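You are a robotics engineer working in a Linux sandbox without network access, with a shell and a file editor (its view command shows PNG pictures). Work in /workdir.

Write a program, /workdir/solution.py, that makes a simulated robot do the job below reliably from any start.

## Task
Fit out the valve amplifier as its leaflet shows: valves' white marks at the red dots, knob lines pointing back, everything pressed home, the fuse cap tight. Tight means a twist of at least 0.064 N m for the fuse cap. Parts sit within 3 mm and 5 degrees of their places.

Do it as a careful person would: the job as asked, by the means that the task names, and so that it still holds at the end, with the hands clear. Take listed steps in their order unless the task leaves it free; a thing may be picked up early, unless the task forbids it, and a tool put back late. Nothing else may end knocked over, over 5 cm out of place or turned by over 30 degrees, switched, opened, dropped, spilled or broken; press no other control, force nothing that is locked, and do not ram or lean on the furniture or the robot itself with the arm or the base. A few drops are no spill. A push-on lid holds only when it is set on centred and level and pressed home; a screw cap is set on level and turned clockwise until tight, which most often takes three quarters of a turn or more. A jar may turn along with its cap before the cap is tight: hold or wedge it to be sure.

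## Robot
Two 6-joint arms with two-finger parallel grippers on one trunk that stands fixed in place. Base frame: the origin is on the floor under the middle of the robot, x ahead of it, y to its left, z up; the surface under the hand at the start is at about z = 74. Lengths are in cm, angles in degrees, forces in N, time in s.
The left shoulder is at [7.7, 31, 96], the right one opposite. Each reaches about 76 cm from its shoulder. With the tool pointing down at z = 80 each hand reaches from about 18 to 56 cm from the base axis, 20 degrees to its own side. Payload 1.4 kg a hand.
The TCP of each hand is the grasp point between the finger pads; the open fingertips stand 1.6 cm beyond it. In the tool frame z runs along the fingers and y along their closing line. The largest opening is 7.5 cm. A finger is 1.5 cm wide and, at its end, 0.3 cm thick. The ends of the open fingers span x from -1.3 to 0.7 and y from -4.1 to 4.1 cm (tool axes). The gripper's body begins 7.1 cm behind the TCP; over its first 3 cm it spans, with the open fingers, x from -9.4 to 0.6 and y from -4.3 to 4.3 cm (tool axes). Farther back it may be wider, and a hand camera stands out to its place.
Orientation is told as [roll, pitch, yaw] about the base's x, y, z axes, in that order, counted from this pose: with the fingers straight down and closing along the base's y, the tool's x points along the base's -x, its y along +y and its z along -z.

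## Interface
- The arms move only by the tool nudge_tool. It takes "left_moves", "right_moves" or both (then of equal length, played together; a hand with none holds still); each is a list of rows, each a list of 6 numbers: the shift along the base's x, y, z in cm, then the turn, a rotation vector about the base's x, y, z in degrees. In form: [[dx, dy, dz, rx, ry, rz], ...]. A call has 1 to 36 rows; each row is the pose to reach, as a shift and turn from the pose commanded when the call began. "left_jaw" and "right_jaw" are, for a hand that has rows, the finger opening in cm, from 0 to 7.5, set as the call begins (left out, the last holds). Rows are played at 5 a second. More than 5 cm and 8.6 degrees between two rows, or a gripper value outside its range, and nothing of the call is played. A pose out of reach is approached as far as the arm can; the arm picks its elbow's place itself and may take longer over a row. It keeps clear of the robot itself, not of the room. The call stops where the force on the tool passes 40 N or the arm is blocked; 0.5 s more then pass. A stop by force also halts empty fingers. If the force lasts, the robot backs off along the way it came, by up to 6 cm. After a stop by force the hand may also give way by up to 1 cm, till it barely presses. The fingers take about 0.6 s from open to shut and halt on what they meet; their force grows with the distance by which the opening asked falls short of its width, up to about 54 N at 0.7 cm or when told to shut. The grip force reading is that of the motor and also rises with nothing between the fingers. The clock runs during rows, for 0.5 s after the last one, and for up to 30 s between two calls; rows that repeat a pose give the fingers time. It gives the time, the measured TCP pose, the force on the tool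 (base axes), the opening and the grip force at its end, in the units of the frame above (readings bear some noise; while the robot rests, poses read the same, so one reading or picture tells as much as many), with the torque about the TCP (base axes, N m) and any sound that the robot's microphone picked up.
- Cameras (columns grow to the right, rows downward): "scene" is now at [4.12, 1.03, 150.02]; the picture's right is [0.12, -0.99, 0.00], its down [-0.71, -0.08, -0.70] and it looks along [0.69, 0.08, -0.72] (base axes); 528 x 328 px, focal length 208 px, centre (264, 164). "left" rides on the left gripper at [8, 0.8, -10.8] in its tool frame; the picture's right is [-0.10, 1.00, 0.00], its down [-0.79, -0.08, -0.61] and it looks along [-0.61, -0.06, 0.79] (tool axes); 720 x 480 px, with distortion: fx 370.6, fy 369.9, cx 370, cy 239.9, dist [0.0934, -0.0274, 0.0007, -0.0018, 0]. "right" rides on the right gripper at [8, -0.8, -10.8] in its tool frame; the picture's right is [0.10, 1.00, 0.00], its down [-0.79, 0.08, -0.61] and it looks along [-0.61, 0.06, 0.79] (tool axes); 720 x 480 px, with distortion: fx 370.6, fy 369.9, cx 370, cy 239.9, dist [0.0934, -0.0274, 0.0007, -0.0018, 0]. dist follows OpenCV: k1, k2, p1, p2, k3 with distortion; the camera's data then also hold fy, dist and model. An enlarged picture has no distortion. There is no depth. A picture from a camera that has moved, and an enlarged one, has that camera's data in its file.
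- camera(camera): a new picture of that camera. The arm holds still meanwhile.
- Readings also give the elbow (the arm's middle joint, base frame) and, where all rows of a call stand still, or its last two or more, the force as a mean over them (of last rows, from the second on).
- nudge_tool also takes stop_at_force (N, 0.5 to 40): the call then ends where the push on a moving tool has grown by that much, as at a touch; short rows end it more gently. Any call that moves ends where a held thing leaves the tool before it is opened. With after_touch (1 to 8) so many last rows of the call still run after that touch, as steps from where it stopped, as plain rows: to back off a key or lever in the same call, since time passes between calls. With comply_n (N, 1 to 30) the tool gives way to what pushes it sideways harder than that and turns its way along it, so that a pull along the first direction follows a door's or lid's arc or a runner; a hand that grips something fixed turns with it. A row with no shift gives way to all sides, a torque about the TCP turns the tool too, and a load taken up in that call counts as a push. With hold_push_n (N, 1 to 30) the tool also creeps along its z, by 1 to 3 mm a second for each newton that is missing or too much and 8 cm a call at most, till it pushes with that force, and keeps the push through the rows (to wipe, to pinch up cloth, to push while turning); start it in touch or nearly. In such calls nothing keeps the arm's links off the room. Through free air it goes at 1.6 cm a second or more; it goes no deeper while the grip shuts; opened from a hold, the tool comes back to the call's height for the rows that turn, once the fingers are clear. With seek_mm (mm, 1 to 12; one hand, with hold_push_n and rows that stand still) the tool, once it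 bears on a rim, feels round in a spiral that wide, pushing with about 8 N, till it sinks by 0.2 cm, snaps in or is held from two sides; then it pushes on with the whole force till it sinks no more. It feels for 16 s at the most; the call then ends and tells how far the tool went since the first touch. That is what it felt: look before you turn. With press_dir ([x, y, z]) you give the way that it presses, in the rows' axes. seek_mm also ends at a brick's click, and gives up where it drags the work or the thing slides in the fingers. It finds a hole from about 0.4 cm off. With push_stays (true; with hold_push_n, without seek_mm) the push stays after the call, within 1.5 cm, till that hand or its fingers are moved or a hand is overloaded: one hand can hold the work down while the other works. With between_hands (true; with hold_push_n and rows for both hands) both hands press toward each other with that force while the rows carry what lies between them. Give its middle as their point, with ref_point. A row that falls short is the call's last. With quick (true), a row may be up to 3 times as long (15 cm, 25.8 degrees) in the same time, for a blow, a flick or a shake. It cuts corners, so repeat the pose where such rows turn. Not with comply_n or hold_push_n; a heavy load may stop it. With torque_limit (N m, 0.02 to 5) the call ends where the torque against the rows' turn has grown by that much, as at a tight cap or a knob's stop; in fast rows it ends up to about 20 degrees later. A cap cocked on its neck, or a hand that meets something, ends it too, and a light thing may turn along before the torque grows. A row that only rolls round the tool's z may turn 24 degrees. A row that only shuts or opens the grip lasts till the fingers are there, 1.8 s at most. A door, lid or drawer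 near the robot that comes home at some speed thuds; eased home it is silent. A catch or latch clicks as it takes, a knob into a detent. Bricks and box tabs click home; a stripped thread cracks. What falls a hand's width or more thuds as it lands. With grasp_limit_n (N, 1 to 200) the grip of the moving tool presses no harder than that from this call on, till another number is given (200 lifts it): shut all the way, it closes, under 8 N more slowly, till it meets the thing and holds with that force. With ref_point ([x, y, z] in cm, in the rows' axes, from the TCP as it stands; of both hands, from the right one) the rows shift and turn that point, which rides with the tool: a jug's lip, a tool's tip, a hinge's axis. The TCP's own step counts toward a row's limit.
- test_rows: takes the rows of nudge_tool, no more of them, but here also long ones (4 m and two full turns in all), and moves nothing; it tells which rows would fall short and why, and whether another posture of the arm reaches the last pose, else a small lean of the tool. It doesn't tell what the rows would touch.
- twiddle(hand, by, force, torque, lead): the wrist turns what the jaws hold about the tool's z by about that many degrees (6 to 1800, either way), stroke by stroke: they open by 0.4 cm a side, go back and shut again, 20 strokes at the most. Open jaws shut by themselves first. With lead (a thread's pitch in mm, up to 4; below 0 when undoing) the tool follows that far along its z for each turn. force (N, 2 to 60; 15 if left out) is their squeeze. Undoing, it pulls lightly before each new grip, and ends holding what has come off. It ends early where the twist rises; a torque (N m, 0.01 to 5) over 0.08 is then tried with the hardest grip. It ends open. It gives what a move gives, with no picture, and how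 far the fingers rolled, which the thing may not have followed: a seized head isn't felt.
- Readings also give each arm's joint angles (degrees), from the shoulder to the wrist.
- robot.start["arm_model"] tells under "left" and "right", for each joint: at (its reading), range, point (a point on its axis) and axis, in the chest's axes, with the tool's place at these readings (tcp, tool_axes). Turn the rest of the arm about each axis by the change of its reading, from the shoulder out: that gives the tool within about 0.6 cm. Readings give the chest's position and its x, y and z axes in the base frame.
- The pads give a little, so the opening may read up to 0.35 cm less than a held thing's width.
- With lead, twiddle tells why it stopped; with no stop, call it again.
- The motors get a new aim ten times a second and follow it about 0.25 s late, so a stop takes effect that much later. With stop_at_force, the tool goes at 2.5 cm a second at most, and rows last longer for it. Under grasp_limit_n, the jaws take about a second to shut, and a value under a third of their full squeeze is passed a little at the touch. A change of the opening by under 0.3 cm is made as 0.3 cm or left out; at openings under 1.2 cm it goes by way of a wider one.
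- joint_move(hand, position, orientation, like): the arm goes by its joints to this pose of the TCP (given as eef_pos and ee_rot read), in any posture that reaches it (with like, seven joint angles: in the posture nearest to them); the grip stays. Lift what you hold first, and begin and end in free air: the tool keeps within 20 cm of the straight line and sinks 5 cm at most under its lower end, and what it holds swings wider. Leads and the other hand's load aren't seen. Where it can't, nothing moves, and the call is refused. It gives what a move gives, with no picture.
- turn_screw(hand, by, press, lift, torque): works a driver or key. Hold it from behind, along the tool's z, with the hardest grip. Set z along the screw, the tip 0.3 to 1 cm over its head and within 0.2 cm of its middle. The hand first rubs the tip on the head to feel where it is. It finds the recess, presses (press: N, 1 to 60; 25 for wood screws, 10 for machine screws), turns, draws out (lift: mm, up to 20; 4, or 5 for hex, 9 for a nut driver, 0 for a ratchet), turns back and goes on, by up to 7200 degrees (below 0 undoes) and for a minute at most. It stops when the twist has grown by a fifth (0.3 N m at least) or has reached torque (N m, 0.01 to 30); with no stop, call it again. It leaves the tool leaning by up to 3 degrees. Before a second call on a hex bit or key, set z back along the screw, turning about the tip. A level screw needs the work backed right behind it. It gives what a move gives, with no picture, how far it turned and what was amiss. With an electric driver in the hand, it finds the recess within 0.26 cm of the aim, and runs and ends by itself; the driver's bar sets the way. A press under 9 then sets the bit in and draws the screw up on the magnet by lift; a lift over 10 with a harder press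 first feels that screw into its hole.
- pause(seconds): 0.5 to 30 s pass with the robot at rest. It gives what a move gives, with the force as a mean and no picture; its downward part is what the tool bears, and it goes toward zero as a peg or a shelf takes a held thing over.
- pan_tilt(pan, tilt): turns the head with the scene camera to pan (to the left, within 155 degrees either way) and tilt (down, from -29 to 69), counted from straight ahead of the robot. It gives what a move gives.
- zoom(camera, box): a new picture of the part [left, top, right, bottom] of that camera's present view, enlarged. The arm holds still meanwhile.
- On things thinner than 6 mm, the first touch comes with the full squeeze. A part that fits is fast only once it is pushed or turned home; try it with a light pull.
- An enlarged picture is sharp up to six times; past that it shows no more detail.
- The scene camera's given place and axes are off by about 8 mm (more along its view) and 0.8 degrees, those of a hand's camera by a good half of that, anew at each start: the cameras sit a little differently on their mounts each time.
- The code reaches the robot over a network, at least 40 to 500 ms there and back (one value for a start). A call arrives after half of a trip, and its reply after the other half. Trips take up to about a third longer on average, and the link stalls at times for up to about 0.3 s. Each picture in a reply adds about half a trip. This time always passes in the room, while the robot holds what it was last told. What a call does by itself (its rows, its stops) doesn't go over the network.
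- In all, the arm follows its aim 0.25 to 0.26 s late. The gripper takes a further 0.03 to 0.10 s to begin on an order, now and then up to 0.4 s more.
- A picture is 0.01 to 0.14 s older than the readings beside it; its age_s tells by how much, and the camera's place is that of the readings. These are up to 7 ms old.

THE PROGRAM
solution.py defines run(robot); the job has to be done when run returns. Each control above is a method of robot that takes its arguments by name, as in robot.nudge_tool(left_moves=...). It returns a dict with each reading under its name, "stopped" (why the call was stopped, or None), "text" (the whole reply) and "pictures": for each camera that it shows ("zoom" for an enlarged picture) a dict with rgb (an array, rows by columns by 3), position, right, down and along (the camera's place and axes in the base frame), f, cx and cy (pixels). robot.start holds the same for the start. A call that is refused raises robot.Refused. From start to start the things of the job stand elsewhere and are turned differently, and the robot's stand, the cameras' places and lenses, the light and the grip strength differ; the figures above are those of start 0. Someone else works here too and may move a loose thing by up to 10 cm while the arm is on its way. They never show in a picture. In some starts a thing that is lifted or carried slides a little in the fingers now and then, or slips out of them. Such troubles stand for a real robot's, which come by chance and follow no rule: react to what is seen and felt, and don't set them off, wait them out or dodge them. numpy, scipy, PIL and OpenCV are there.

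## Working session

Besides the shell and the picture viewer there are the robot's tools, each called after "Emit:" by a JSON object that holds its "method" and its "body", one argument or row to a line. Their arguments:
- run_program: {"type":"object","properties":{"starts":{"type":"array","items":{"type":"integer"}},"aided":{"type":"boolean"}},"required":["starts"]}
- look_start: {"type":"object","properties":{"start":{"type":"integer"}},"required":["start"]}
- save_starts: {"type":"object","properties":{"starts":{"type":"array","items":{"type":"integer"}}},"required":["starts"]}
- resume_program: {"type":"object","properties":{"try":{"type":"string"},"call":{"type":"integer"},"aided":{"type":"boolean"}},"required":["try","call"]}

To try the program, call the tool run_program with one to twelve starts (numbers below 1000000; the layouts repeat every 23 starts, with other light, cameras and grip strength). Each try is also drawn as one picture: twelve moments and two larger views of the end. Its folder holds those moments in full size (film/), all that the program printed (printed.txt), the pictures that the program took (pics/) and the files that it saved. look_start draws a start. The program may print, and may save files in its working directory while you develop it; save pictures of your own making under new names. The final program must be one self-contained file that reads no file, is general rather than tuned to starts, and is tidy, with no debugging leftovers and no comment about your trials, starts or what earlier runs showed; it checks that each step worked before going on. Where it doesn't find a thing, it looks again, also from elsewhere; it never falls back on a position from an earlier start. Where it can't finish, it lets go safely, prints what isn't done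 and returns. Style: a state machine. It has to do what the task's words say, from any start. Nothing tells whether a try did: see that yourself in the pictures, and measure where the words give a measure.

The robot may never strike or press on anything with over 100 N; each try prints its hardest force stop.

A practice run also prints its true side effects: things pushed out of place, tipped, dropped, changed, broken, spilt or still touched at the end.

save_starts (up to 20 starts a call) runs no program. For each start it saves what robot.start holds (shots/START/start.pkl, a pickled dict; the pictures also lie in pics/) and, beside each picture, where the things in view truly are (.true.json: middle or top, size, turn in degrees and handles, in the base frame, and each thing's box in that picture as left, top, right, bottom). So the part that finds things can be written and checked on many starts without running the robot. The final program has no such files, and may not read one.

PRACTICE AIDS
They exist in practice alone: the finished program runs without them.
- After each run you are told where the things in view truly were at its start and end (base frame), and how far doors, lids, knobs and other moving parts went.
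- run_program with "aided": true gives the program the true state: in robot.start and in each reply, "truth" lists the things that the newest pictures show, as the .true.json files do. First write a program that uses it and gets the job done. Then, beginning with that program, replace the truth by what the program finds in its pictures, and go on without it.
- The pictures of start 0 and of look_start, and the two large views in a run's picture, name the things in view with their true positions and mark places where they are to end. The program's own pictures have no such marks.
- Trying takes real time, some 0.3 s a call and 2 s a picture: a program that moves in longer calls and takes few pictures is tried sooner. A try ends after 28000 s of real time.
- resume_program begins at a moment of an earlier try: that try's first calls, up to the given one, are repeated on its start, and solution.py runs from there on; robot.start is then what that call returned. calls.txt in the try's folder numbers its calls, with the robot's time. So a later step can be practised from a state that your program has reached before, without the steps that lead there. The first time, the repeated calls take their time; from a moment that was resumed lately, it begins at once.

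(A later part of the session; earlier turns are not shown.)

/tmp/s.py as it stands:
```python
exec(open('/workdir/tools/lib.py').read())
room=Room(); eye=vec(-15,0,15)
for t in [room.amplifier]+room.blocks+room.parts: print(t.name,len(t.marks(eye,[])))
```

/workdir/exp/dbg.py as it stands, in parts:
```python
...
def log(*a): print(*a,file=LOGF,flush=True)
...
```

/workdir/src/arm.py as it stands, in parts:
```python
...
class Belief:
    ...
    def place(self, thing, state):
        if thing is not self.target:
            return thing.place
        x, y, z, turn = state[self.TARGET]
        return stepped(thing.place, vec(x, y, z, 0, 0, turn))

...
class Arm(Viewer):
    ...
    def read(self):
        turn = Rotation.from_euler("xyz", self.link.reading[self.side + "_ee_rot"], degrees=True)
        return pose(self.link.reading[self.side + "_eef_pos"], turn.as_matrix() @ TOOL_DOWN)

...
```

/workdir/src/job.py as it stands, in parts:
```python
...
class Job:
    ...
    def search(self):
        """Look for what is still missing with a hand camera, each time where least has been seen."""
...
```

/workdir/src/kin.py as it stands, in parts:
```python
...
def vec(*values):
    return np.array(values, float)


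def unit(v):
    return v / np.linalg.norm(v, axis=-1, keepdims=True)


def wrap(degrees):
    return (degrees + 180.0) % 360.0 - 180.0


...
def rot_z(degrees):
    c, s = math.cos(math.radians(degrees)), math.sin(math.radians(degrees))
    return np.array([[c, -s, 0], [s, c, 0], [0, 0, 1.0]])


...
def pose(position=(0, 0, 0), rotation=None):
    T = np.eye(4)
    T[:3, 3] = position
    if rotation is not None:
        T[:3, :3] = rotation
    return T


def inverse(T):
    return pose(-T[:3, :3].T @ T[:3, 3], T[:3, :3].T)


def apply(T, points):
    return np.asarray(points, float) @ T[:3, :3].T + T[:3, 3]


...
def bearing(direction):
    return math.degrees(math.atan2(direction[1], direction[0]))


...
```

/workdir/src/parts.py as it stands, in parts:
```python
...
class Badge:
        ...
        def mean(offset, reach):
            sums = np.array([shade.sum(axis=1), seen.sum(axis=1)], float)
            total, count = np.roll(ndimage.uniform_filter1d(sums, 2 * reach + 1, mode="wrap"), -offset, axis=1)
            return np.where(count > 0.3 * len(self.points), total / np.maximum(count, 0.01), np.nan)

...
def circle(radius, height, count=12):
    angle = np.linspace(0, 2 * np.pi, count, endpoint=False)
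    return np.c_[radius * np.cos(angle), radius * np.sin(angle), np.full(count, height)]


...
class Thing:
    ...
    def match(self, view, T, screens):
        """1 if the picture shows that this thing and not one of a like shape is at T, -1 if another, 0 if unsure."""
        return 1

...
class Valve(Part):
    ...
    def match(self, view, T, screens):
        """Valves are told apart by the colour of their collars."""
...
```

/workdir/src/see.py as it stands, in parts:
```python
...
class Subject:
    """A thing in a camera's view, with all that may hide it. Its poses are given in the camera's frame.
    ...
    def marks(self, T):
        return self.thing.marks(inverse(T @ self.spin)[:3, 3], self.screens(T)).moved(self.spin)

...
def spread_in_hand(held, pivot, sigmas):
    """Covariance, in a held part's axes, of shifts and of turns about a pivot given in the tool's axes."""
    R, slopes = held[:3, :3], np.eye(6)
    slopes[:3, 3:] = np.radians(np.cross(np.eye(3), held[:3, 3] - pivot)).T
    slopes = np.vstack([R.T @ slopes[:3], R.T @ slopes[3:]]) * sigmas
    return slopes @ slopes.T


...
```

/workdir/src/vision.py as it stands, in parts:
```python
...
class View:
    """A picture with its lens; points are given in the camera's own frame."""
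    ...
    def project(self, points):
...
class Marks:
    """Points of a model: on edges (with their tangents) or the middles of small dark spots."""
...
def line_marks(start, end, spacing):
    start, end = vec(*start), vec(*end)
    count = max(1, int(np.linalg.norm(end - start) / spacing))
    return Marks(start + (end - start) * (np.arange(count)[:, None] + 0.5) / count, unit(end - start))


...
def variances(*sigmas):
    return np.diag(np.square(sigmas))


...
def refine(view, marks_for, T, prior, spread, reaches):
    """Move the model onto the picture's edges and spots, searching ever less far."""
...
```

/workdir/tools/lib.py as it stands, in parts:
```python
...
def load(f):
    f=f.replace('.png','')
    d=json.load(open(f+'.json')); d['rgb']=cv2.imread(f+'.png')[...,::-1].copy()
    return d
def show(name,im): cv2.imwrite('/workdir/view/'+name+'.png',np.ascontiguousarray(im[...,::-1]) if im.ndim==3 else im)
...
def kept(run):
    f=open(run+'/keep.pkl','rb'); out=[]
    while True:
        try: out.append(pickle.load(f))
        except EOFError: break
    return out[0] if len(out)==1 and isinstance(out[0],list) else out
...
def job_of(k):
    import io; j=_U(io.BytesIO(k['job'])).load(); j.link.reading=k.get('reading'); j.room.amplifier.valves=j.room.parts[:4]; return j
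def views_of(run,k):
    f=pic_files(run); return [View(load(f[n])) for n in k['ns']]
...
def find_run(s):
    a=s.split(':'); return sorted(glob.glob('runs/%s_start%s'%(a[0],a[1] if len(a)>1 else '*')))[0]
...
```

```bash
cd /workdir && python3 tools/sum.py 052; grep -h "seated .*knob" runs/05[012]*/log.txt | sed -E 's/ +/ /g' | awk '{print}' | cut -c1-120 | head -50
```

```text
052_start118 looks 0  | rectifier insp1 | cap 12 0.03 0.13 0.29 0.43
052_start119 looks 0  | rectifier pr1 | driver insp1 | shield ins1 | small knob pr1 | cap 9 0.08 0.06 0.41 0.33
     #445 TROUBLE reach small knob Trouble('it is not where it was')
052_start120 looks 0  | output R pr1 | cap 12 0.02 0.09 0.42 0.38
052_start121 looks 0  | shield ins2 | cap 12 0.05 0.08 0.43 0.44
052_start122 looks 0  | driver insp1 | cap 13 0.07 0.04 0.45 0.27
052_start123 looks 0  | rectifier ins1 pr1 insp1 | fuse cap ins1 | cap 12 0.05 0.12 0.37 0.48
052_start124 looks 0  | driver pr1 | cap 12 0.07 0.14 0.28 0.42
052_start126 looks 2  | rectifier pr1 | output R insp1 | shield ins2 | small knob pr1 | cap 16 0.04 0.02 0.35 0.39
     #337 TROUBLE reach fuse cap Trouble('it is not where it was')
 #455 seated small knob 0.87/201 off=[-0.01 -0. -0.05 0.06 0.16 0.4 ] T(48.0, 8.2, 80.4)/0/0
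 #504 seated large knob 0.83/269 off=[-0.03 -0.02 -0.02 0.12 0.09 1.32] T(48.0, 2.0, 80.4)/2/0
 #528 seated small knob 0.73/202 off=[-0. -0. -0.04 -0.05 -0.16 -0.87] T(48.0, 8.2, 80.4)/0/0
 #578 seated large knob 0.84/270 off=[-0.04 -0.01 -0.01 0.19 0.14 1.03] T(48.0, 2.0, 80.4)/1/0
 #480 seated small knob 0.87/201 off=[-0.03 -0.04 -0.02 -0.19 -0.02 -0.45] T(48.0, 8.2, 80.4)/0/0
 #520 seated large knob 0.87/270 off=[-0.03 -0.01 -0.01 0.16 0.01 1.55] T(48.0, 2.0, 80.4)/2/0
 #568 seated small knob 0.85/202 off=[-0.02 -0.02 -0.03 0.04 0.21 0.42] T(48.0, 8.2, 80.4)/0/0
 #605 seated large knob 0.84/270 off=[-0.03 -0.02 -0.01 -0.01 0.02 0.58] T(48.0, 2.0, 80.4)/1/0
 #542 seated small knob 0.73/202 off=[ 0. -0. -0.04 -0.24 -0. -1.56] T(48.0, 8.2, 80.4)/-1/0
 #582 seated large knob 0.83/270 off=[-0.03 -0. -0.01 0.09 0.16 1.19] T(48.0, 2.0, 80.4)/1/0
 #514 seated small knob 0.79/201 off=[ 0. 0. -0.05 -0.09 -0.06 0.05] T(28.1, 39.7, 80.4)/46/0
 #603 seated large knob 0.85/269 off=[-0.03 -0.02 -0.02 -0.07 0.3 3.38] T(32.5, 35.4, 80.4)/48/0
 #452 seated small knob 0.81/202 off=[-0.03 -0.01 -0.02 -0.06 0.16 -0.52] T(48.0, 8.2, 80.4)/0/0
 #489 seated large knob 0.82/270 off=[-0.03 0.06 0. 0.18 0.15 -0. ] T(48.0, 2.0, 80.4)/-2/0
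 #507 seated small knob 0.72/202 off=[ 0.03 0.02 -0.07 0.1 -0.19 -1. ] T(28.1, 39.7, 80.4)/45/0
 #600 seated large knob 0.75/269 off=[-0.02 -0.03 -0.02 0.27 0.33 1.94] T(32.5, 35.4, 80.4)/46/0
 #510 seated small knob 0.82/202 off=[ 0.03 -0. -0.07 -0.39 -0.17 -1.36] T(28.1, 39.7, 80.4)/45/0
 #573 seated large knob 0.84/270 off=[-0.03 -0.02 -0.04 0.1 0.35 2.62] T(32.5, 35.3, 80.4)/48/0
 #572 seated small knob 0.84/201 off=[-0.01 0.01 -0.04 0.14 0.43 -0.43] T(39.8, -28.1, 80.4)/-46/0
 #623 seated large knob 0.85/271 off=[-0.02 -0.01 -0.03 0.24 0.3 0.44] T(35.4, -32.5, 80.4)/-45/0
 #527 seated small knob 0.73/201 off=[ 0.01 -0.01 -0.06 -0.06 -0.27 -0.21] T(28.1, 39.7, 80.4)/46/0
 #557 seated small knob 0.88/202 off=[-0.01 -0. -0.05 0.16 0.01 0.16] T(39.7, -28.1, 80.4)/-45/0
 #592 seated large knob 0.79/272 off=[-0.02 0. -0.03 0.14 0.05 -0.14] T(35.4, -32.5, 80.4)/-46/0
 #503 seated small knob 0.88/201 off=[-0.01 -0.02 -0.02 -0.14 0.09 -0.33] T(48.0, 8.2, 80.4)/1/0
 #543 seated large knob 0.86/269 off=[-0.01 0.02 -0.03 0.02 0.29 -0.57] T(48.0, 2.0, 80.4)/-1/0
 #497 seated small knob 0.90/201 off=[-0.01 0.01 -0.05 0.19 0.11 -1.44] T(48.0, 8.2, 80.4)/-3/0
 #531 seated large knob 0.86/270 off=[-0.05 0.02 -0.02 0.12 0.29 -2.24] T(48.0, 2.0, 80.4)/-3/0
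 #505 seated small knob 0.82/202 off=[-0.02 -0.03 -0.01 -0.22 0.08 -0.51] T(48.0, 8.2, 80.4)/0/0
 #540 seated large knob 0.87/269 off=[-0.04 -0.01 -0.01 0.21 0.05 0.91] T(48.0, 2.0, 80.4)/1/0
 #527 seated small knob 0.93/201 off=[-0. -0.01 -0.04 0.09 0.32 -1.71] T(48.0, 8.2, 80.4)/-4/0
 #562 seated large knob 0.85/270 off=[-0.02 -0.02 -0.02 0.14 -0. 1.53] T(48.0, 2.0, 80.4)/1/0
 #515 seated small knob 0.83/202 off=[ 0. -0.01 -0.04 -0.2 0.02 -0.79] T(48.0, 8.2, 80.4)/0/0
 #548 seated large knob 0.77/271 off=[-0.04 0.02 -0. -0.03 0.3 -0.04] T(48.0, 2.0, 80.4)/0/0
 #529 seated small knob 0.84/202 off=[-0.02 -0.01 -0.03 -0.04 0.27 0.14] T(48.0, 8.2, 80.4)/0/0
 #569 seated large knob 0.90/269 off=[-0.04 0.01 -0.02 -0.06 0.14 0.29] T(48.0, 2.0, 80.4)/-1/0
 #519 seated small knob 0.78/202 off=[-0. -0.02 -0.03 -0.19 0.06 -0.9 ] T(48.0, 8.2, 80.4)/1/0
 #559 seated large knob 0.82/270 off=[-0.04 0.01 -0.02 0.06 0.25 -0.54] T(48.0, 2.0, 80.4)/-1/0
 #587 seated small knob 0.74/202 off=[-0.02 -0.04 -0.02 0.03 -0.24 -0.01] T(39.7, -28.1, 80.4)/-45/0
 #623 seated large knob 0.76/270 off=[-0.05 0. -0.01 0.24 0.13 -0.63] T(35.4, -32.5, 80.4)/-47/0
```

```bash
cd /workdir && cat > tools/kyaw.py <<'E'
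import sys,re,glob
for r in sys.argv[1:]:
  for d in sorted(glob.glob('/workdir/runs/%s*'%r)):
    st=None; rows={}
    for l in open(d+'/log.txt'):
        m=re.match(r'\[(\d+)\] (\w+) (.*?) t=',l)
        if m:
            st,part=m[2],m[3]
            if st=='approach' and 'knob' in part: rows[part]={'plan':re.search(r'\((.*?), \d+\.\d',l)[1]}
            continue
        m=re.search(r'off=\[([^]]*)\].*T\(.*\)/(-?\d+)/(\d+)',l)
        if m and 'knob' in part and part in rows and st in('align','insert','press','release','check'):
            y=(int(m[2])+22)%45-22; b=float(m[1].split()[5])
            if st=='press': rows[part].setdefault('press',[]).append((y,b))
            else: rows[part][st]=(y,b)
    for p,v in rows.items(): print(d[-8:],p[:5],v['plan'],*['%s %s'%(k,v.get(k) if k!='press' else v.get(k,[])[::3]) for k in('align','insert','press','check')])
E
python3 tools/kyaw.py 051 052
```

```text
start117 small 'right', 35, 40, 40 align (0, -0.08) insert (0, 0.02) press [(0, 0.21), (0, 0.31)] check (0, -0.52)
start117 large 'left', 40, -60, -60 align (-1, 0.05) insert (-1, 0.11) press [(-2, 0.08), (-2, 0.25)] check (-2, -0.0)
start125 small 'left', 30, 30, 30 align (0, 0.15) insert (0, 0.43) press [(0, 0.48)] check (0, -1.0)
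start125 large 'left', 35, 50, 50 align (1, 0.25) insert (1, 0.22) press [(1, 0.46)] check (1, 1.94)
start128 small 'left', 35, 40, 40 align (0, 0.07) insert (0, 0.55) press [(1, 0.74), (0, 0.07), (0, 0.78)] check (0, -1.36)
start128 large 'left', 40, 20, 20 align (2, 0.35) insert (2, -0.05) press [(3, 0.47), (3, 0.1), (3, 0.41)] check (3, 2.62)
start129 small 'right', 35, 0, 0 align (0, -0.24) insert (-1, -0.46) press [(-1, -0.18)] check (-1, -0.43)
start129 large 'right', 30, 0, 0 align (0, 0.06) insert (0, -0.38) press [(0, -0.21), (0, -0.17), (0, -0.15)] check (0, 0.44)
start133 small 'left', 30, 30, 30 align (0, 0.12) insert (1, 0.6) press [(1, 0.43), (0, 0.17), (0, 1.62)] check (1, -0.21)
start133 large 'left', -25, -150, -150 align None insert None press [] check None
start136 small 'right', 35, 10, 10 align (0, -0.16) insert (0, -0.18) press [(0, 0.08), (0, 0.39), (0, -0.51)] check (0, 0.16)
start136 large 'right', 30, 0, 0 align (0, -0.16) insert (0, -0.08) press [(-1, -0.2)] check (-1, -0.14)
start118 small 'right', 35, 40, 40 align (1, -0.28) insert (1, 0.0) press [(1, 0.12), (1, -0.09)] check (1, -0.33)
start118 large 'left', 40, -20, -20 align (-1, 0.02) insert (-1, 0.12) press [(-1, -0.1), (-1, 0.0)] check (-1, -0.57)
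start119 small 'left', 40, -10, -10 align (-2, -0.16) insert (-2, -0.05) press [(-3, -0.13), (-3, -0.06), (-3, -0.06)] check (-3, -1.44)
start119 large 'right', 40, -20, -20 align (-3, -0.29) insert (-3, 0.37) press [(-3, 0.55)] check (-3, -2.24)
start120 small 'right', 35, 40, 40 align (0, 0.02) insert (0, 0.15) press [(0, 0.07), (0, -0.03)] check (0, -0.51)
start120 large 'right', 35, 10, 10 align (0, -0.47) insert (0, -0.3) press [(1, -0.41), (1, -0.61)] check (1, 0.91)
start121 small 'left', 40, -20, -20 align (-4, -0.53) insert (-4, -0.07) press [(-4, -0.03), (-4, 0.19)] check (-4, -1.71)
start121 large 'right', 35, 10, 10 align (1, -0.23) insert (0, -0.2) press [(1, -0.38), (1, -0.33)] check (1, 1.53)
start122 small 'right', 35, 40, 40 align (0, -0.06) insert (0, -0.05) press [(0, -0.14), (0, -0.19)] check (0, -0.79)
start122 large 'left', 30, 0, 0 align (0, 0.04) insert (0, 0.07) press [(0, -0.02)] check (0, -0.04)
start123 small 'right', 35, 10, 10 align (0, 0.16) insert (0, 0.28) press [(0, -0.17), (0, -0.46)] check (0, 0.14)
start123 large 'right', 40, -20, -20 align (0, 0.13) insert (0, 0.1) press [(-1, 0.18)] check (-1, 0.29)
start124 small 'right', 35, 40, 40 align (1, 0.12) insert (1, 0.19) press [(1, 0.2), (1, 0.1)] check (1, -0.9)
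start124 large 'left', 35, -10, -10 align (-1, 0.04) insert (-1, -0.05) press [(-1, 0.05), (-1, 0.19)] check (-1, -0.54)
start126 small 'right', 30, 30, 30 align (0, 0.04) insert (0, -0.04) press [(0, -0.05), (0, -0.15), (0, 1.48)] check (0, -0.01)
start126 large 'right', 35, -10, -10 align (-1, -0.25) insert (-1, -0.07) press [(-2, 0.4)] check (-2, -0.63)
```

```bash
cd /workdir && cat tools/fit.py; grep -n "knob" runs/052_start121/log.txt | grep "held\|seated\|sight" | sed -E 's/ +/ /g' | cut -c1-200
```

```text
exec(open('/workdir/tools/lib.py').read())
# usage: fit.py run n... : draws the kept fits whose last picture is call n (green fit; exp=1: expected pose)
run=find_run(sys.argv[1]); ims=[]; want=[int(a) for a in sys.argv[2:] if a.isdigit()]; names=[a for a in sys.argv[2:] if not a.isdigit()]
for k in kept(run):
    if 'ns' in k and (k['ns'][-1] in want or not want) and (not names or any(n in k['name'] for n in names)) and k['count']>0:
        j=job_of(k); arm=j.arms[k['side']=='right']; thing=[t for t in [j.room.amplifier]+j.room.parts+j.room.blocks if t.name==k['name']][0]
        T=inverse(arm.camera)@thing.place if 'exp' in os.environ else k['T']
        v=views_of(run,k)[-1]; m=Subject(thing,T,arm,j.room).marks(T)
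        im=draw(v,T,visible_marks(v,T,m),crop=int(os.environ.get('crop',45)),size=(440,360)); cv2.putText(im,'%d %s %.2f'%(k['ns'][-1],k['name'],k['support']),(3,12),0,.45,(255,255,0),1); ims.append(im)
show('a',tile(ims[:16],min(len(ims),3 if len(ims)<10 else 4)))
654: #503 sight small knob 0.91/203 dtool=[-0.05 0.12 -0.16 0.31 0.12 -0.02] at=[ 35.2 -21.98 74. ] -16 d=[-0. -0.06 0. 0.17] T(36.0, -23.1, 74.9)/-17/0 0.0s
657: #505 sight small knob 0.93/201 dtool=[-0.09 0.02 -0.11 0.1 0.14 -0.09] at=[ 35.2 -21.88 74. ] -15 d=[0. 0.1 0. 0.89] T(36.0, -23.1, 74.9)/-17/0 0.0s
659: #507 sight small knob 0.82/201 dtool=[-0.04 0.03 -0.08 0.07 0.09 -0.02] at=[ 35.18 -21.84 74. ] -15 d=[-0.02 0.04 0. -0.01] T(36.0, -23.1, 74.9)/-17/0 0.0s
668: #513 held small knob 0.96/0 dheld=[-0.04 0.02 -0.05 -0.11 0.13 1.85] off=[ 0.03 -0.29 4.96 -0.49 -0.36 1.77]
673: #517 held small knob 0.96/0 dheld=[ 0.02 -0. -0. 0.08 -0.11 0.43] off=[ 0.12 -0.08 1.97 0.01 0.01 -0.01]
688: #527 seated small knob 0.93/201 off=[-0. -0.01 -0.04 0.09 0.32 -1.71] T(48.0, 8.2, 80.4)/-4/0
700: #536 sight large knob 0.88/271 dtool=[ 0.03 -0.11 -0.07 -0.21 0. -0.11] at=[35.16 18.57 74. ] 41 d=[-0.3 0.16 0. -0.58] T(36.0, 17.2, 74.9)/42/0 0.2s
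704: #539 sight large knob 0.83/270 dtool=[-0.07 0.07 0.04 0.08 0.03 0.11] at=[35.26 18.48 74. ] 40 d=[ 0.09 -0.08 -0. -0.17] T(36.0, 17.2, 74.9)/42/0 0.0s
708: #543 sight large knob 0.87/269 dtool=[ 0.02 -0.03 -0.01 -0.05 -0.01 -0.03] at=[35.24 18.5 74. ] 40 d=[-0.02 0.02 -0. -0. ] T(36.0, 17.2, 74.9)/42/0 0.1s
717: #549 held large knob 0.98/0 dheld=[ 0.05 -0.02 -0. -0.12 -0.46 1.09] off=[-0.22 0.04 3.74 -0.8 0.69 2.04]
722: #553 held large knob 0.98/0 dheld=[ 0. 0. 0. 0.02 -0.03 -0.05] off=[ 0.12 0.07 1.8 0.11 0.31 -0.22]
736: #562 seated large knob 0.85/270 off=[-0.02 -0.02 -0.02 0.14 -0. 1.53] T(48.0, 2.0, 80.4)/1/0
```

```bash
cd /workdir && cat > tools/kpic.py <<'E'
exec(open('/workdir/tools/lib.py').read())
ims=[]
for a in sys.argv[1:]:
    r,n=a.rsplit(':',1); run=find_run(r)
    k=[k for k in kept(run) if k.get('ns',[0])[-1]==int(n) and k['kind'] in('held','seated') ][-1]
    j=job_of(k); arm=j.arm; v=views_of(run,k)[-1]; T=k['T']; part=j.part
    m=Subject(part,T,arm,j.room).marks(T); px=v.project(apply(T,m.points)); c=v.project(apply(T,vec(0,0,1.4))); h=1.9*v.focal[0]/T[2,3]
    s=600/(2*h); M=np.array([[s,0,300-s*c[0]],[0,s,300-s*c[1]]]); im=cv2.warpAffine(v.rgb,M,(600,600),flags=cv2.INTER_CUBIC).clip(0,255).astype(np.uint8)
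    for p in px@M[:,:2].T+M[:,2]: cv2.circle(im,(int(round(p[0])),int(round(p[1]))),1,(0,255,0),-1)
    ims.append(im)
show('a',np.hstack(ims))
E
python3 tools/kpic.py 052:121:517 052:121:553
```

```text
(no output)
```

View /workdir/view/a.png

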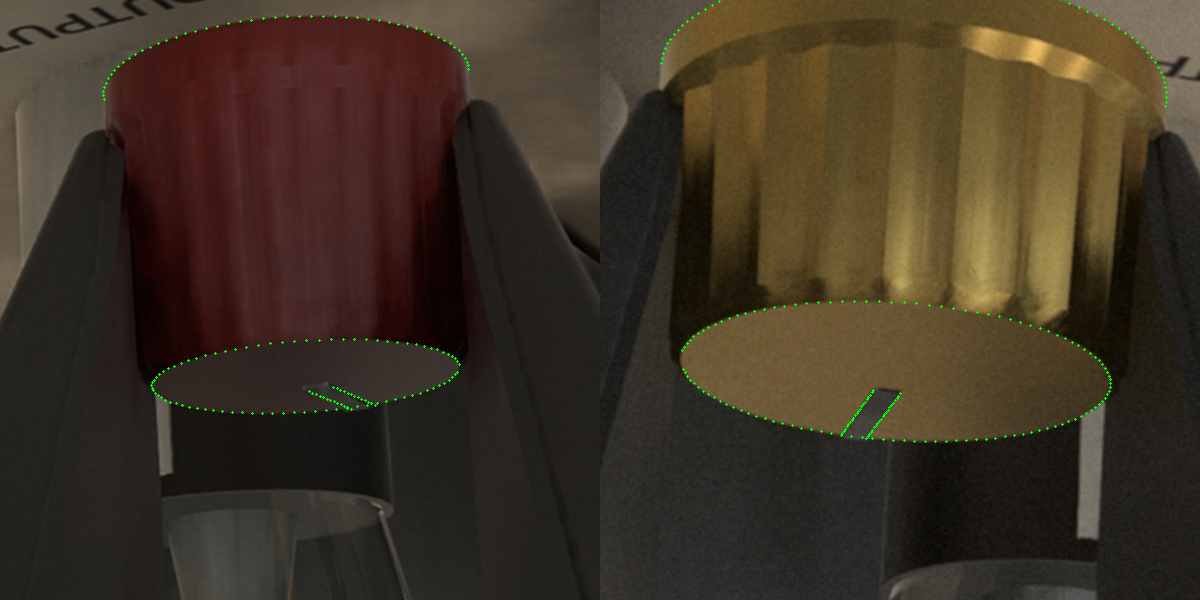

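```bash
cd /workdir && cat > tools/kdata.py <<'E'
exec(open('/workdir/tools/lib.py').read())
import re
out=[]
for run in sorted(glob.glob('runs/04[459]*')+glob.glob('runs/05[0-9]*')):
    L=open(run+'/log.txt').read().split('\n'); truth={}; st=None; states={}
    for l in L:
        m=re.match(r'\[(\d+)\] (\w+) ',l)
        if m: st=m[2]
        m=re.match(r'\s+#(\d+) .*T\(.*\)/(-?\d+)/(\d+)',l)
        if m: truth[int(m[1])]=(int(m[2]),int(m[3]))
        m=re.match(r'\s+#(\d+) ',l)
        if m: states[int(m[1])]=st
    for k in kept(run):
        if 'knob' in k.get('name','') and k['kind'] in('held','seated','sight'):
            n=k['ns'][-1]; t=[truth[m] for m in (n,n-1,n-2,n-3) if m in truth]
            if not t or k['support']<0.6: continue
            j=job_of(k); v=views_of(run,k)[-1]; v.rgb=v.rgb.astype(np.uint8)
            amp=45*round(bearing(j.room.amplifier.place[:3,0])/45)
            out.append(dict(run=run[5:],n=n,kind=k['kind'],state=states.get(n),job=k['job'],reading=k['reading'],view=v.__dict__,T=k['T'],truth=t[0][0]-amp,tilt=t[0][1]))
pickle.dump(out,open('/tmp/kdata.pkl','wb')); print(len(out),collections.Counter((o['kind'],o['state']) for o in out))
E
python3 tools/kdata.py; ls -la /tmp/kdata.pkl
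```

```text
495 Counter({('sight', 'reach'): 165, ('sight', 'approach'): 85, ('held', 'align'): 74, ('held', 'carry'): 73, ('seated', 'check'): 73, ('held', 'press'): 20, ('held', 'set_aside'): 5})
-rw-r--r-- 1 agent agent 536645082 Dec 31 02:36 /tmp/kdata.pkl
```

```bash
cd /workdir && cat > tools/kcal.py <<'E'
exec(open('/workdir/tools/lib.py').read())
D=pickle.load(open('/tmp/kdata.pkl','rb'))
for d in D:
    j=d['j']=job_of(d); del d['job']; v=View.__new__(View); v.__dict__=d.pop('view'); d['v']=v
def est(d,z,hw=0.085,x0=0.2,reaches=(0.07,0.05,0.04,0.025,0.025)):
    j=d['j']; arm,part=j.arm,j.part; v=copy.copy(d['v']); v.rgb=v.rgb.astype(np.float32)
    part.details=lambda eye: sum((line_marks((x0,y,z),(part.face-0.05,y,z),0.05) for y in (-hw,hw)),Marks())
    T=d['T']; A=inverse(j.room.amplifier.place)@arm.camera
    T=T@pose(rotation=rot_z(wrap(d['truth']-bearing((A@T)[:3,0]))))
    s=Subject(part,T,arm,j.room)
    spread=spread_in_hand(arm.mount@T,vec(*part.pad),vec(0.25,0.08,0.25,1.5,2.5,1.5))+variances(0,0,0,0,0,10) if d['kind']=='held' else variances(.1,.1,.1,1,1,10)
    f=refine(v,s.marks,T,T,spread,reaches if d['kind']=='held' else (0.07,0.05,0.05))
    e=inverse(f.T)[:3,3]
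    return wrap(bearing((A@f.T)[:3,0])-d['truth']),bearing(e),math.degrees(math.asin(unit(e)[2])),math.sqrt(f.covariance[5,5])
import copy
if __name__=='__main__':
  for kind,states in (('held',('align','carry')),('seated',('check',)),('sight',('reach',)),('sight',('approach',))):
    for name in ('small knob','large knob'):
        S=[d for d in D if d['kind']==kind and d['state'] in states and d['j'].part.name==name and d['tilt']<3]
        for z in (1.9,1.926,1.95,1.97):
            R=np.array([est(d,z) for d in S]); x=np.sin(np.radians(R[:,1]))/np.tan(np.radians(R[:,2]))
            print(kind,states[0],name,z,len(S),'mean %.2f rms %.2f max %.1f'%(R[:,0].mean(),np.sqrt((R[:,0]**2).mean()),np.abs(R[:,0]).max()),'slope %.2f'%np.polyfit(x,R[:,0],1)[0],'elev %.0f..%.0f'%(R[:,2].min(),R[:,2].max()),'sig %.2f'%np.median(R[:,3]))
E
python3 tools/kcal.py
```

```text
held align small knob 1.9 74 mean 1.24 rms 2.05 max 4.5 slope -0.27 elev 19..31 sig 0.57
held align small knob 1.926 74 mean 0.19 rms 0.83 max 4.4 slope 0.70 elev 19..31 sig 0.56
held align small knob 1.95 74 mean -2.50 rms 3.45 max 7.3 slope 3.11 elev 19..31 sig 0.67
held align small knob 1.97 74 mean -2.28 rms 4.41 max 9.2 slope 2.53 elev 19..31 sig 0.79
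held align large knob 1.9 72 mean 0.25 rms 0.84 max 3.7 slope 0.28 elev 16..31 sig 0.29
held align large knob 1.926 72 mean -0.17 rms 1.44 max 3.4 slope 1.31 elev 16..31 sig 0.29
held align large knob 1.95 72 mean -0.46 rms 2.88 max 6.8 slope 2.41 elev 16..31 sig 0.31
held align large knob 1.97 72 mean -0.57 rms 3.40 max 7.5 slope 2.72 elev 16..31 sig 0.35
seated check small knob 1.9 37 mean 0.66 rms 1.01 max 2.2 slope -0.73 elev 30..42 sig 1.27
seated check small knob 1.926 37 mean -0.71 rms 1.29 max 3.6 slope 1.87 elev 30..42 sig 1.29
seated check small knob 1.95 37 mean -1.99 rms 2.91 max 5.1 slope 4.09 elev 30..42 sig 1.34
seated check small knob 1.97 37 mean -3.18 rms 4.51 max 7.3 slope 6.02 elev 30..42 sig 1.38
seated check large knob 1.9 36 mean 0.45 rms 1.00 max 3.1 slope -1.33 elev 26..41 sig 0.64
seated check large knob 1.926 36 mean 0.46 rms 0.79 max 2.3 slope 0.60 elev 26..41 sig 0.65
seated check large knob 1.95 36 mean 0.39 rms 1.25 max 4.2 slope 2.00 elev 26..41 sig 0.67
seated check large knob 1.97 36 mean 0.42 rms 2.13 max 6.5 slope 3.74 elev 26..41 sig 0.69
sight reach small knob 1.9 75 mean 1.04 rms 1.88 max 6.5 slope -1.28 elev 20..72 sig 1.37
sight reach small knob 1.926 75 mean -0.83 rms 1.86 max 4.4 slope 1.46 elev 20..72 sig 1.47
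sight reach small knob 1.95 75 mean -2.72 rms 4.22 max 8.8 slope 3.94 elev 20..72 sig 1.64
sight reach small knob 1.97 75 mean -2.68 rms 5.44 max 12.1 slope 3.71 elev 20..72 sig 1.76
sight reach large knob 1.9 90 mean -0.02 rms 1.43 max 8.5 slope 0.33 elev 16..87 sig 0.67
sight reach large knob 1.926 90 mean -0.18 rms 1.81 max 8.3 slope 0.89 elev 16..87 sig 0.70
sight reach large knob 1.95 90 mean -0.32 rms 2.71 max 6.9 slope 2.25 elev 16..87 sig 0.75
sight reach large knob 1.97 90 mean -0.47 rms 3.22 max 7.7 slope 2.95 elev 16..87 sig 0.80
sight approach small knob 1.9 39 mean 0.05 rms 1.04 max 2.2 slope -0.42 elev 30..77 sig 1.57
sight approach small knob 1.926 39 mean -0.31 rms 1.12 max 2.7 slope 0.61 elev 30..77 sig 1.62
sight approach small knob 1.95 39 mean -1.03 rms 1.82 max 4.3 slope 2.14 elev 30..77 sig 1.62
sight approach small knob 1.97 39 mean -2.02 rms 3.02 max 6.2 slope 3.95 elev 30..77 sig 1.62
sight approach large knob 1.9 46 mean -0.05 rms 0.80 max 2.4 slope -0.53 elev 28..89 sig 0.82
sight approach large knob 1.926 46 mean 0.08 rms 0.63 max 1.5 slope 0.32 elev 28..89 sig 0.83
sight approach large knob 1.95 46 mean 0.05 rms 1.18 max 3.3 slope 2.01 elev 28..89 sig 0.83
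sight approach large knob 1.97 46 mean -0.19 rms 1.74 max 4.6 slope 2.48 elev 28..89 sig 0.83
```

```bash
cd /workdir && cat > tools/kcal2.py <<'E'
s_=open('/workdir/tools/kcal.py').read()
s_=s_.replace("line_marks((x0,y,z),(part.face-0.05,y,z),0.05)","line_marks((x0,y,z[int(y*eye[1]>0)]),(part.face-0.05,y,z[int(y*eye[1]>0)]),0.05)")
exec(s_[:s_.index("if __name__")])
for kind,states in (('held',('align','carry')),('seated',('check',))):
    for name in ('small knob','large knob'):
        S=[d for d in D if d['kind']==kind and d['state'] in states and d['j'].part.name==name and d['tilt']<3]
        for z,hw in (((1.908,1.908),.085),((1.915,1.915),.085),((1.926,1.9),.085),((1.926,1.9),.075),((1.92,1.9),.08),((1.93,1.9),.07),((1.92,1.89),.075)):
            R=np.array([est(d,z,hw) for d in S]); x=np.sin(np.radians(R[:,1]))/np.tan(np.radians(R[:,2]))
            print(kind,name,z,hw,'mean %.2f rms %.2f max %.1f'%(R[:,0].mean(),np.sqrt((R[:,0]**2).mean()),np.abs(R[:,0]).max()),'slope %.2f'%np.polyfit(x,R[:,0],1)[0],[(S[i]['run'][:3],S[i]['run'][9:],S[i]['n']) for i in np.argsort(-np.abs(R[:,0]))[:2]])
E
python3 tools/kcal2.py
```

```text
held small knob (1.908, 1.908) 0.085 mean 1.25 rms 2.01 max 3.9 slope -0.60 [('045', '101', 499), ('050', '116', 532)]
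held small knob (1.915, 1.915) 0.085 mean 1.20 rms 1.49 max 3.0 slope -0.77 [('051', '128', 494), ('052', '121', 513)]
held small knob (1.926, 1.9) 0.085 mean 0.67 rms 1.46 max 3.7 slope 0.37 [('044', '105', 489), ('049', '102', 520)]
held small knob (1.926, 1.9) 0.075 mean 0.48 rms 1.47 max 3.4 slope 0.44 [('050', '116', 528), ('052', '122', 505)]
held small knob (1.92, 1.9) 0.08 mean 0.66 rms 1.46 max 3.7 slope 0.36 [('044', '105', 492), ('052', '122', 505)]
held small knob (1.93, 1.9) 0.07 mean 0.66 rms 1.61 max 3.6 slope 0.25 [('051', '129', 562), ('050', '116', 532)]
held small knob (1.92, 1.89) 0.075 mean 1.06 rms 1.42 max 2.9 slope -0.32 [('049', '102', 520), ('051', '133', 513)]
held large knob (1.908, 1.908) 0.085 mean 0.20 rms 1.24 max 5.9 slope 0.79 [('045', '104', 552), ('051', '117', 474)]
held large knob (1.915, 1.915) 0.085 mean 0.01 rms 1.27 max 6.4 slope 0.77 [('051', '117', 474), ('052', '118', 531)]
held large knob (1.926, 1.9) 0.085 mean 0.07 rms 0.59 max 1.7 slope 0.60 [('045', '104', 552), ('045', '104', 558)]
held large knob (1.926, 1.9) 0.075 mean -0.09 rms 0.95 max 4.4 slope 0.60 [('045', '104', 558), ('045', '104', 552)]
held large knob (1.92, 1.9) 0.08 mean 0.00 rms 0.73 max 4.3 slope 0.30 [('045', '104', 558), ('045', '104', 552)]
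held large knob (1.93, 1.9) 0.07 mean -0.18 rms 1.16 max 4.3 slope 0.86 [('045', '104', 558), ('045', '104', 552)]
held large knob (1.92, 1.89) 0.075 mean -0.05 rms 0.32 max 0.7 slope -0.10 [('052', '126', 615), ('050', '111', 552)]
seated small knob (1.908, 1.908) 0.085 mean 0.22 rms 0.72 max 1.8 slope 0.15 [('051', '128', 510), ('050', '116', 542)]
seated small knob (1.915, 1.915) 0.085 mean -0.16 rms 0.81 max 2.6 slope 0.86 [('051', '128', 510), ('050', '116', 542)]
seated small knob (1.926, 1.9) 0.085 mean 0.13 rms 0.56 max 1.3 slope 0.34 [('051', '128', 510), ('050', '116', 542)]
seated small knob (1.926, 1.9) 0.075 mean -0.04 rms 0.64 max 1.8 slope 0.52 [('051', '128', 510), ('050', '116', 542)]
seated small knob (1.92, 1.9) 0.08 mean 0.18 rms 0.60 max 1.4 slope 0.19 [('051', '128', 510), ('050', '114', 480)]
seated small knob (1.93, 1.9) 0.07 mean -0.29 rms 0.76 max 2.2 slope 0.62 [('051', '128', 510), ('050', '116', 542)]
seated small knob (1.92, 1.89) 0.075 mean 0.43 rms 0.74 max 1.7 slope -0.38 [('050', '114', 480), ('051', '117', 452)]
seated large knob (1.908, 1.908) 0.085 mean 0.46 rms 0.83 max 2.6 slope -0.67 [('051', '125', 600), ('044', '105', 578)]
seated large knob (1.915, 1.915) 0.085 mean 0.46 rms 0.76 max 2.1 slope -0.13 [('051', '125', 600), ('044', '105', 578)]
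seated large knob (1.926, 1.9) 0.085 mean 0.33 rms 0.66 max 1.8 slope -0.65 [('051', '125', 600), ('044', '105', 578)]
seated large knob (1.926, 1.9) 0.075 mean 0.37 rms 0.72 max 2.0 slope -0.50 [('051', '125', 600), ('044', '105', 578)]
seated large knob (1.92, 1.9) 0.08 mean 0.38 rms 0.76 max 2.2 slope -0.79 [('051', '125', 600), ('044', '105', 578)]
seated large knob (1.93, 1.9) 0.07 mean 0.30 rms 0.74 max 2.0 slope -0.17 [('044', '105', 578), ('051', '125', 600)]
seated large knob (1.92, 1.89) 0.075 mean 0.35 rms 0.89 max 2.5 slope -1.23 [('051', '125', 600), ('044', '105', 578)]
```

```bash
cd /workdir && cat > tools/kcal3.py <<'E'
s_=open('/workdir/tools/kcal.py').read()
exec(s_[:s_.index("if __name__")])
ims=[]
for run,n in (('052_start121',517),('052_start122',505),('050_start116',532),('052_start123',None),('045_start104',558),('052_start119',None),('051_start117',474),('052_start118',531)):
    d=[d for d in D if d['run']==run and d['kind']=='held' and (d['n']==n or n is None)]
    d=d[1 if run.endswith('123') else -1] if len(d)>1 else d[0]
    j=d['j']; v=d['v']; T=d['T']; A=inverse(j.room.amplifier.place)@j.arm.camera; T=T@pose(rotation=rot_z(wrap(d['truth']-bearing((A@T)[:3,0]))))
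    c=v.project(apply(T,vec(0.55*j.part.face,0,1.9))); h=0.5*v.focal[0]/T[2,3]; s=300/(2*h); M=np.array([[s,0,150-s*c[0]],[0,s,100-s*c[1]]])
    im=cv2.warpAffine(cv2.GaussianBlur(v.rgb.astype(np.float32),(0,0),.7),M,(300,200),flags=cv2.INTER_CUBIC); lo,hi=np.percentile(im[60:140,90:210],(1,99.5)); im=((im-lo)/(hi-lo)*230).clip(0,255).astype(np.uint8); raw=im.copy()
    for z,col in ((1.9,(0,255,0)),(1.926,(255,255,0))):
        P=v.project(apply(T,np.array([(x,y,z) for x,y in ((0.1,-.085),(0.1,.085),(j.part.face,.085),(j.part.face,-.085))])))@M[:,:2].T+M[:,2]
        cv2.polylines(im,[(P*16).astype(np.int32)],True,col,1,cv2.LINE_AA,4)
    ims.append(np.vstack([raw,im]))
show('a',np.vstack([np.hstack(ims[:4]),np.hstack(ims[4:])]))
E
python3 tools/kcal3.py
```

```text
(no output)
```

View /workdir/view/a.png

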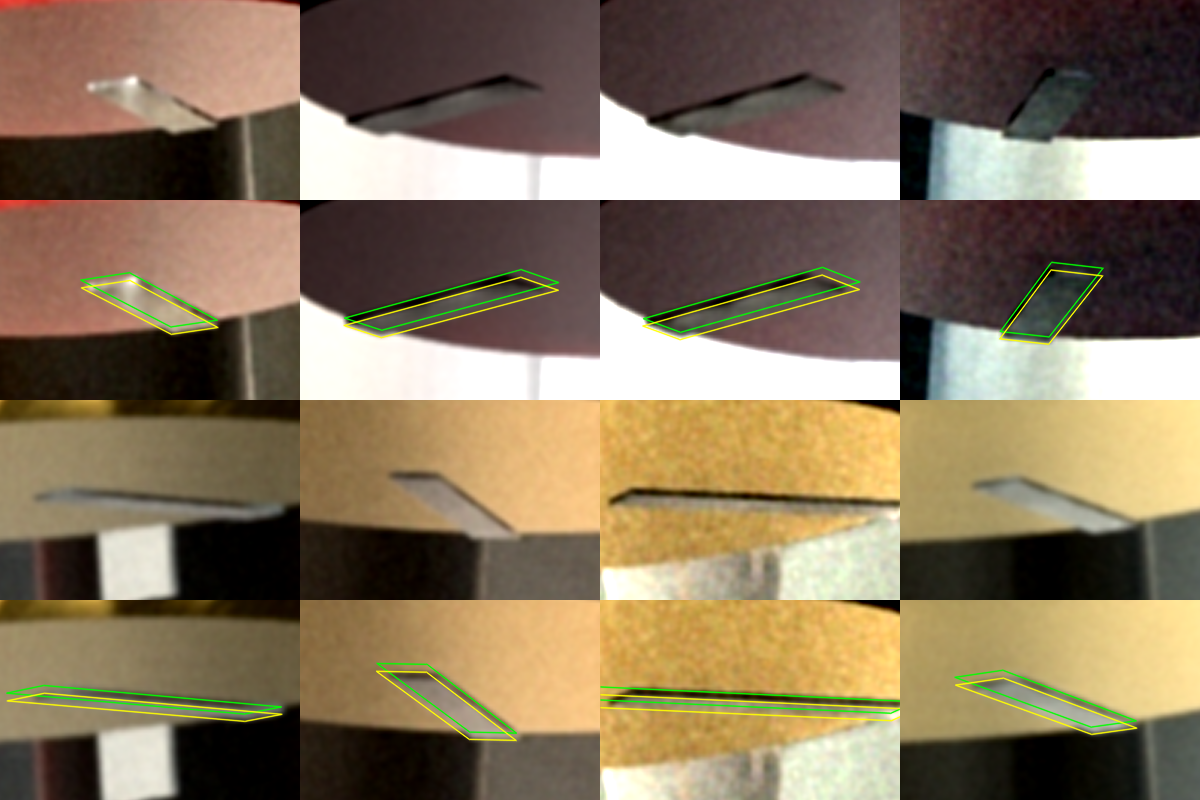

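```bash
cd /workdir && cat > tools/kcal4.py <<'E'
s_=open('/workdir/tools/kcal.py').read()
s_=s_.replace("line_marks((x0,y,z),(part.face-0.05,y,z),0.05) for y in (-hw,hw))","line_marks((x0,y,z[0]),(part.face-0.05,y,z[0]),0.03) for y in (-hw,hw) if y*eye[1]/hw<z[1]*eye[2])")
exec(s_[:s_.index("if __name__")])
for kind,states in (('held',('align','carry')),('seated',('check',))):
    for name in ('small knob','large knob'):
        S=[d for d in D if d['kind']==kind and d['state'] in states and d['j'].part.name==name and d['tilt']<3]
        for z,hw in (((1.926,.3),.085),((1.926,.3),.08),((1.926,.3),.075),((1.92,.3),.08),((1.915,.3),.08),((1.93,.3),.08),((1.92,.3),.075)):
            R=np.array([est(d,z,hw,0.25) for d in S]); x=np.sin(np.radians(R[:,1]))/np.tan(np.radians(R[:,2]))
            print(kind,name,z,hw,'mean %.2f rms %.2f max %.1f'%(R[:,0].mean(),np.sqrt((R[:,0]**2).mean()),np.abs(R[:,0]).max()),'slope %.2f'%np.polyfit(x,R[:,0],1)[0],[(S[i]['run'][:3],S[i]['run'][9:],S[i]['n']) for i in np.argsort(-np.abs(R[:,0]))[:2]])
E
python3 tools/kcal4.py
```

```text
held small knob (1.926, 0.3) 0.085 mean 0.06 rms 0.90 max 4.2 slope 0.12 [('051', '128', 488), ('045', '101', 499)]
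held small knob (1.926, 0.3) 0.08 mean 0.34 rms 0.87 max 3.8 slope 0.11 [('052', '121', 513), ('045', '101', 499)]
held small knob (1.926, 0.3) 0.075 mean 0.58 rms 0.99 max 3.7 slope -0.12 [('045', '101', 499), ('052', '121', 513)]
held small knob (1.92, 0.3) 0.08 mean 0.88 rms 1.27 max 5.2 slope -0.67 [('045', '101', 499), ('052', '121', 513)]
held small knob (1.915, 0.3) 0.08 mean 1.49 rms 2.15 max 8.1 slope -1.51 [('045', '101', 499), ('051', '128', 488)]
held small knob (1.93, 0.3) 0.08 mean -0.20 rms 0.83 max 3.6 slope 0.29 [('052', '121', 513), ('045', '101', 499)]
held small knob (1.92, 0.3) 0.075 mean 1.14 rms 1.58 max 5.4 slope -1.00 [('045', '101', 499), ('051', '128', 494)]
held large knob (1.926, 0.3) 0.085 mean 0.10 rms 1.39 max 9.7 slope 1.20 [('051', '117', 474), ('051', '117', 478)]
held large knob (1.926, 0.3) 0.08 mean 0.17 rms 1.27 max 9.5 slope 0.94 [('051', '117', 474), ('051', '117', 478)]
held large knob (1.926, 0.3) 0.075 mean 0.19 rms 1.18 max 9.3 slope 0.66 [('051', '117', 474), ('051', '117', 478)]
held large knob (1.92, 0.3) 0.08 mean 0.16 rms 1.06 max 8.3 slope 0.34 [('051', '117', 474), ('044', '80', 598)]
held large knob (1.915, 0.3) 0.08 mean 0.28 rms 1.44 max 8.3 slope 0.35 [('045', '104', 552), ('051', '117', 474)]
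held large knob (1.93, 0.3) 0.08 mean 0.08 rms 0.97 max 3.3 slope 1.00 [('051', '117', 478), ('051', '117', 474)]
held large knob (1.92, 0.3) 0.075 mean 0.16 rms 1.08 max 8.1 slope 0.05 [('051', '117', 474), ('045', '104', 558)]
seated small knob (1.926, 0.3) 0.085 mean 0.10 rms 0.55 max 1.4 slope 0.16 [('044', '97', 502), ('052', '119', 497)]
seated small knob (1.926, 0.3) 0.08 mean 0.33 rms 0.67 max 1.7 slope -0.35 [('044', '97', 502), ('049', '110', 466)]
seated small knob (1.926, 0.3) 0.075 mean 0.55 rms 0.95 max 2.1 slope -0.92 [('044', '97', 502), ('049', '110', 466)]
seated small knob (1.92, 0.3) 0.08 mean 0.70 rms 1.03 max 2.4 slope -1.09 [('044', '97', 502), ('049', '110', 466)]
seated small knob (1.915, 0.3) 0.08 mean 1.02 rms 1.41 max 3.0 slope -1.75 [('044', '97', 502), ('050', '111', 528)]
seated small knob (1.93, 0.3) 0.08 mean 0.10 rms 0.56 max 1.3 slope 0.10 [('044', '97', 502), ('049', '110', 466)]
seated small knob (1.92, 0.3) 0.075 mean 0.92 rms 1.37 max 2.8 slope -1.69 [('044', '97', 502), ('049', '110', 466)]
seated large knob (1.926, 0.3) 0.085 mean 0.22 rms 0.85 max 2.6 slope -1.01 [('045', '104', 587), ('051', '125', 600)]
seated large knob (1.926, 0.3) 0.08 mean 0.21 rms 1.01 max 2.9 slope -1.42 [('045', '104', 587), ('051', '125', 600)]
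seated large knob (1.926, 0.3) 0.075 mean 0.20 rms 1.17 max 3.3 slope -1.87 [('045', '104', 587), ('051', '125', 600)]
seated large knob (1.92, 0.3) 0.08 mean 0.19 rms 1.21 max 3.7 slope -2.00 [('045', '104', 587), ('051', '125', 600)]
seated large knob (1.915, 0.3) 0.08 mean 0.16 rms 1.36 max 4.3 slope -2.44 [('045', '104', 587), ('051', '125', 600)]
seated large knob (1.93, 0.3) 0.08 mean 0.22 rms 0.91 max 2.4 slope -1.05 [('045', '104', 587), ('051', '125', 600)]
seated large knob (1.92, 0.3) 0.075 mean 0.15 rms 1.38 max 4.0 slope -2.39 [('045', '104', 587), ('051', '125', 600)]
```

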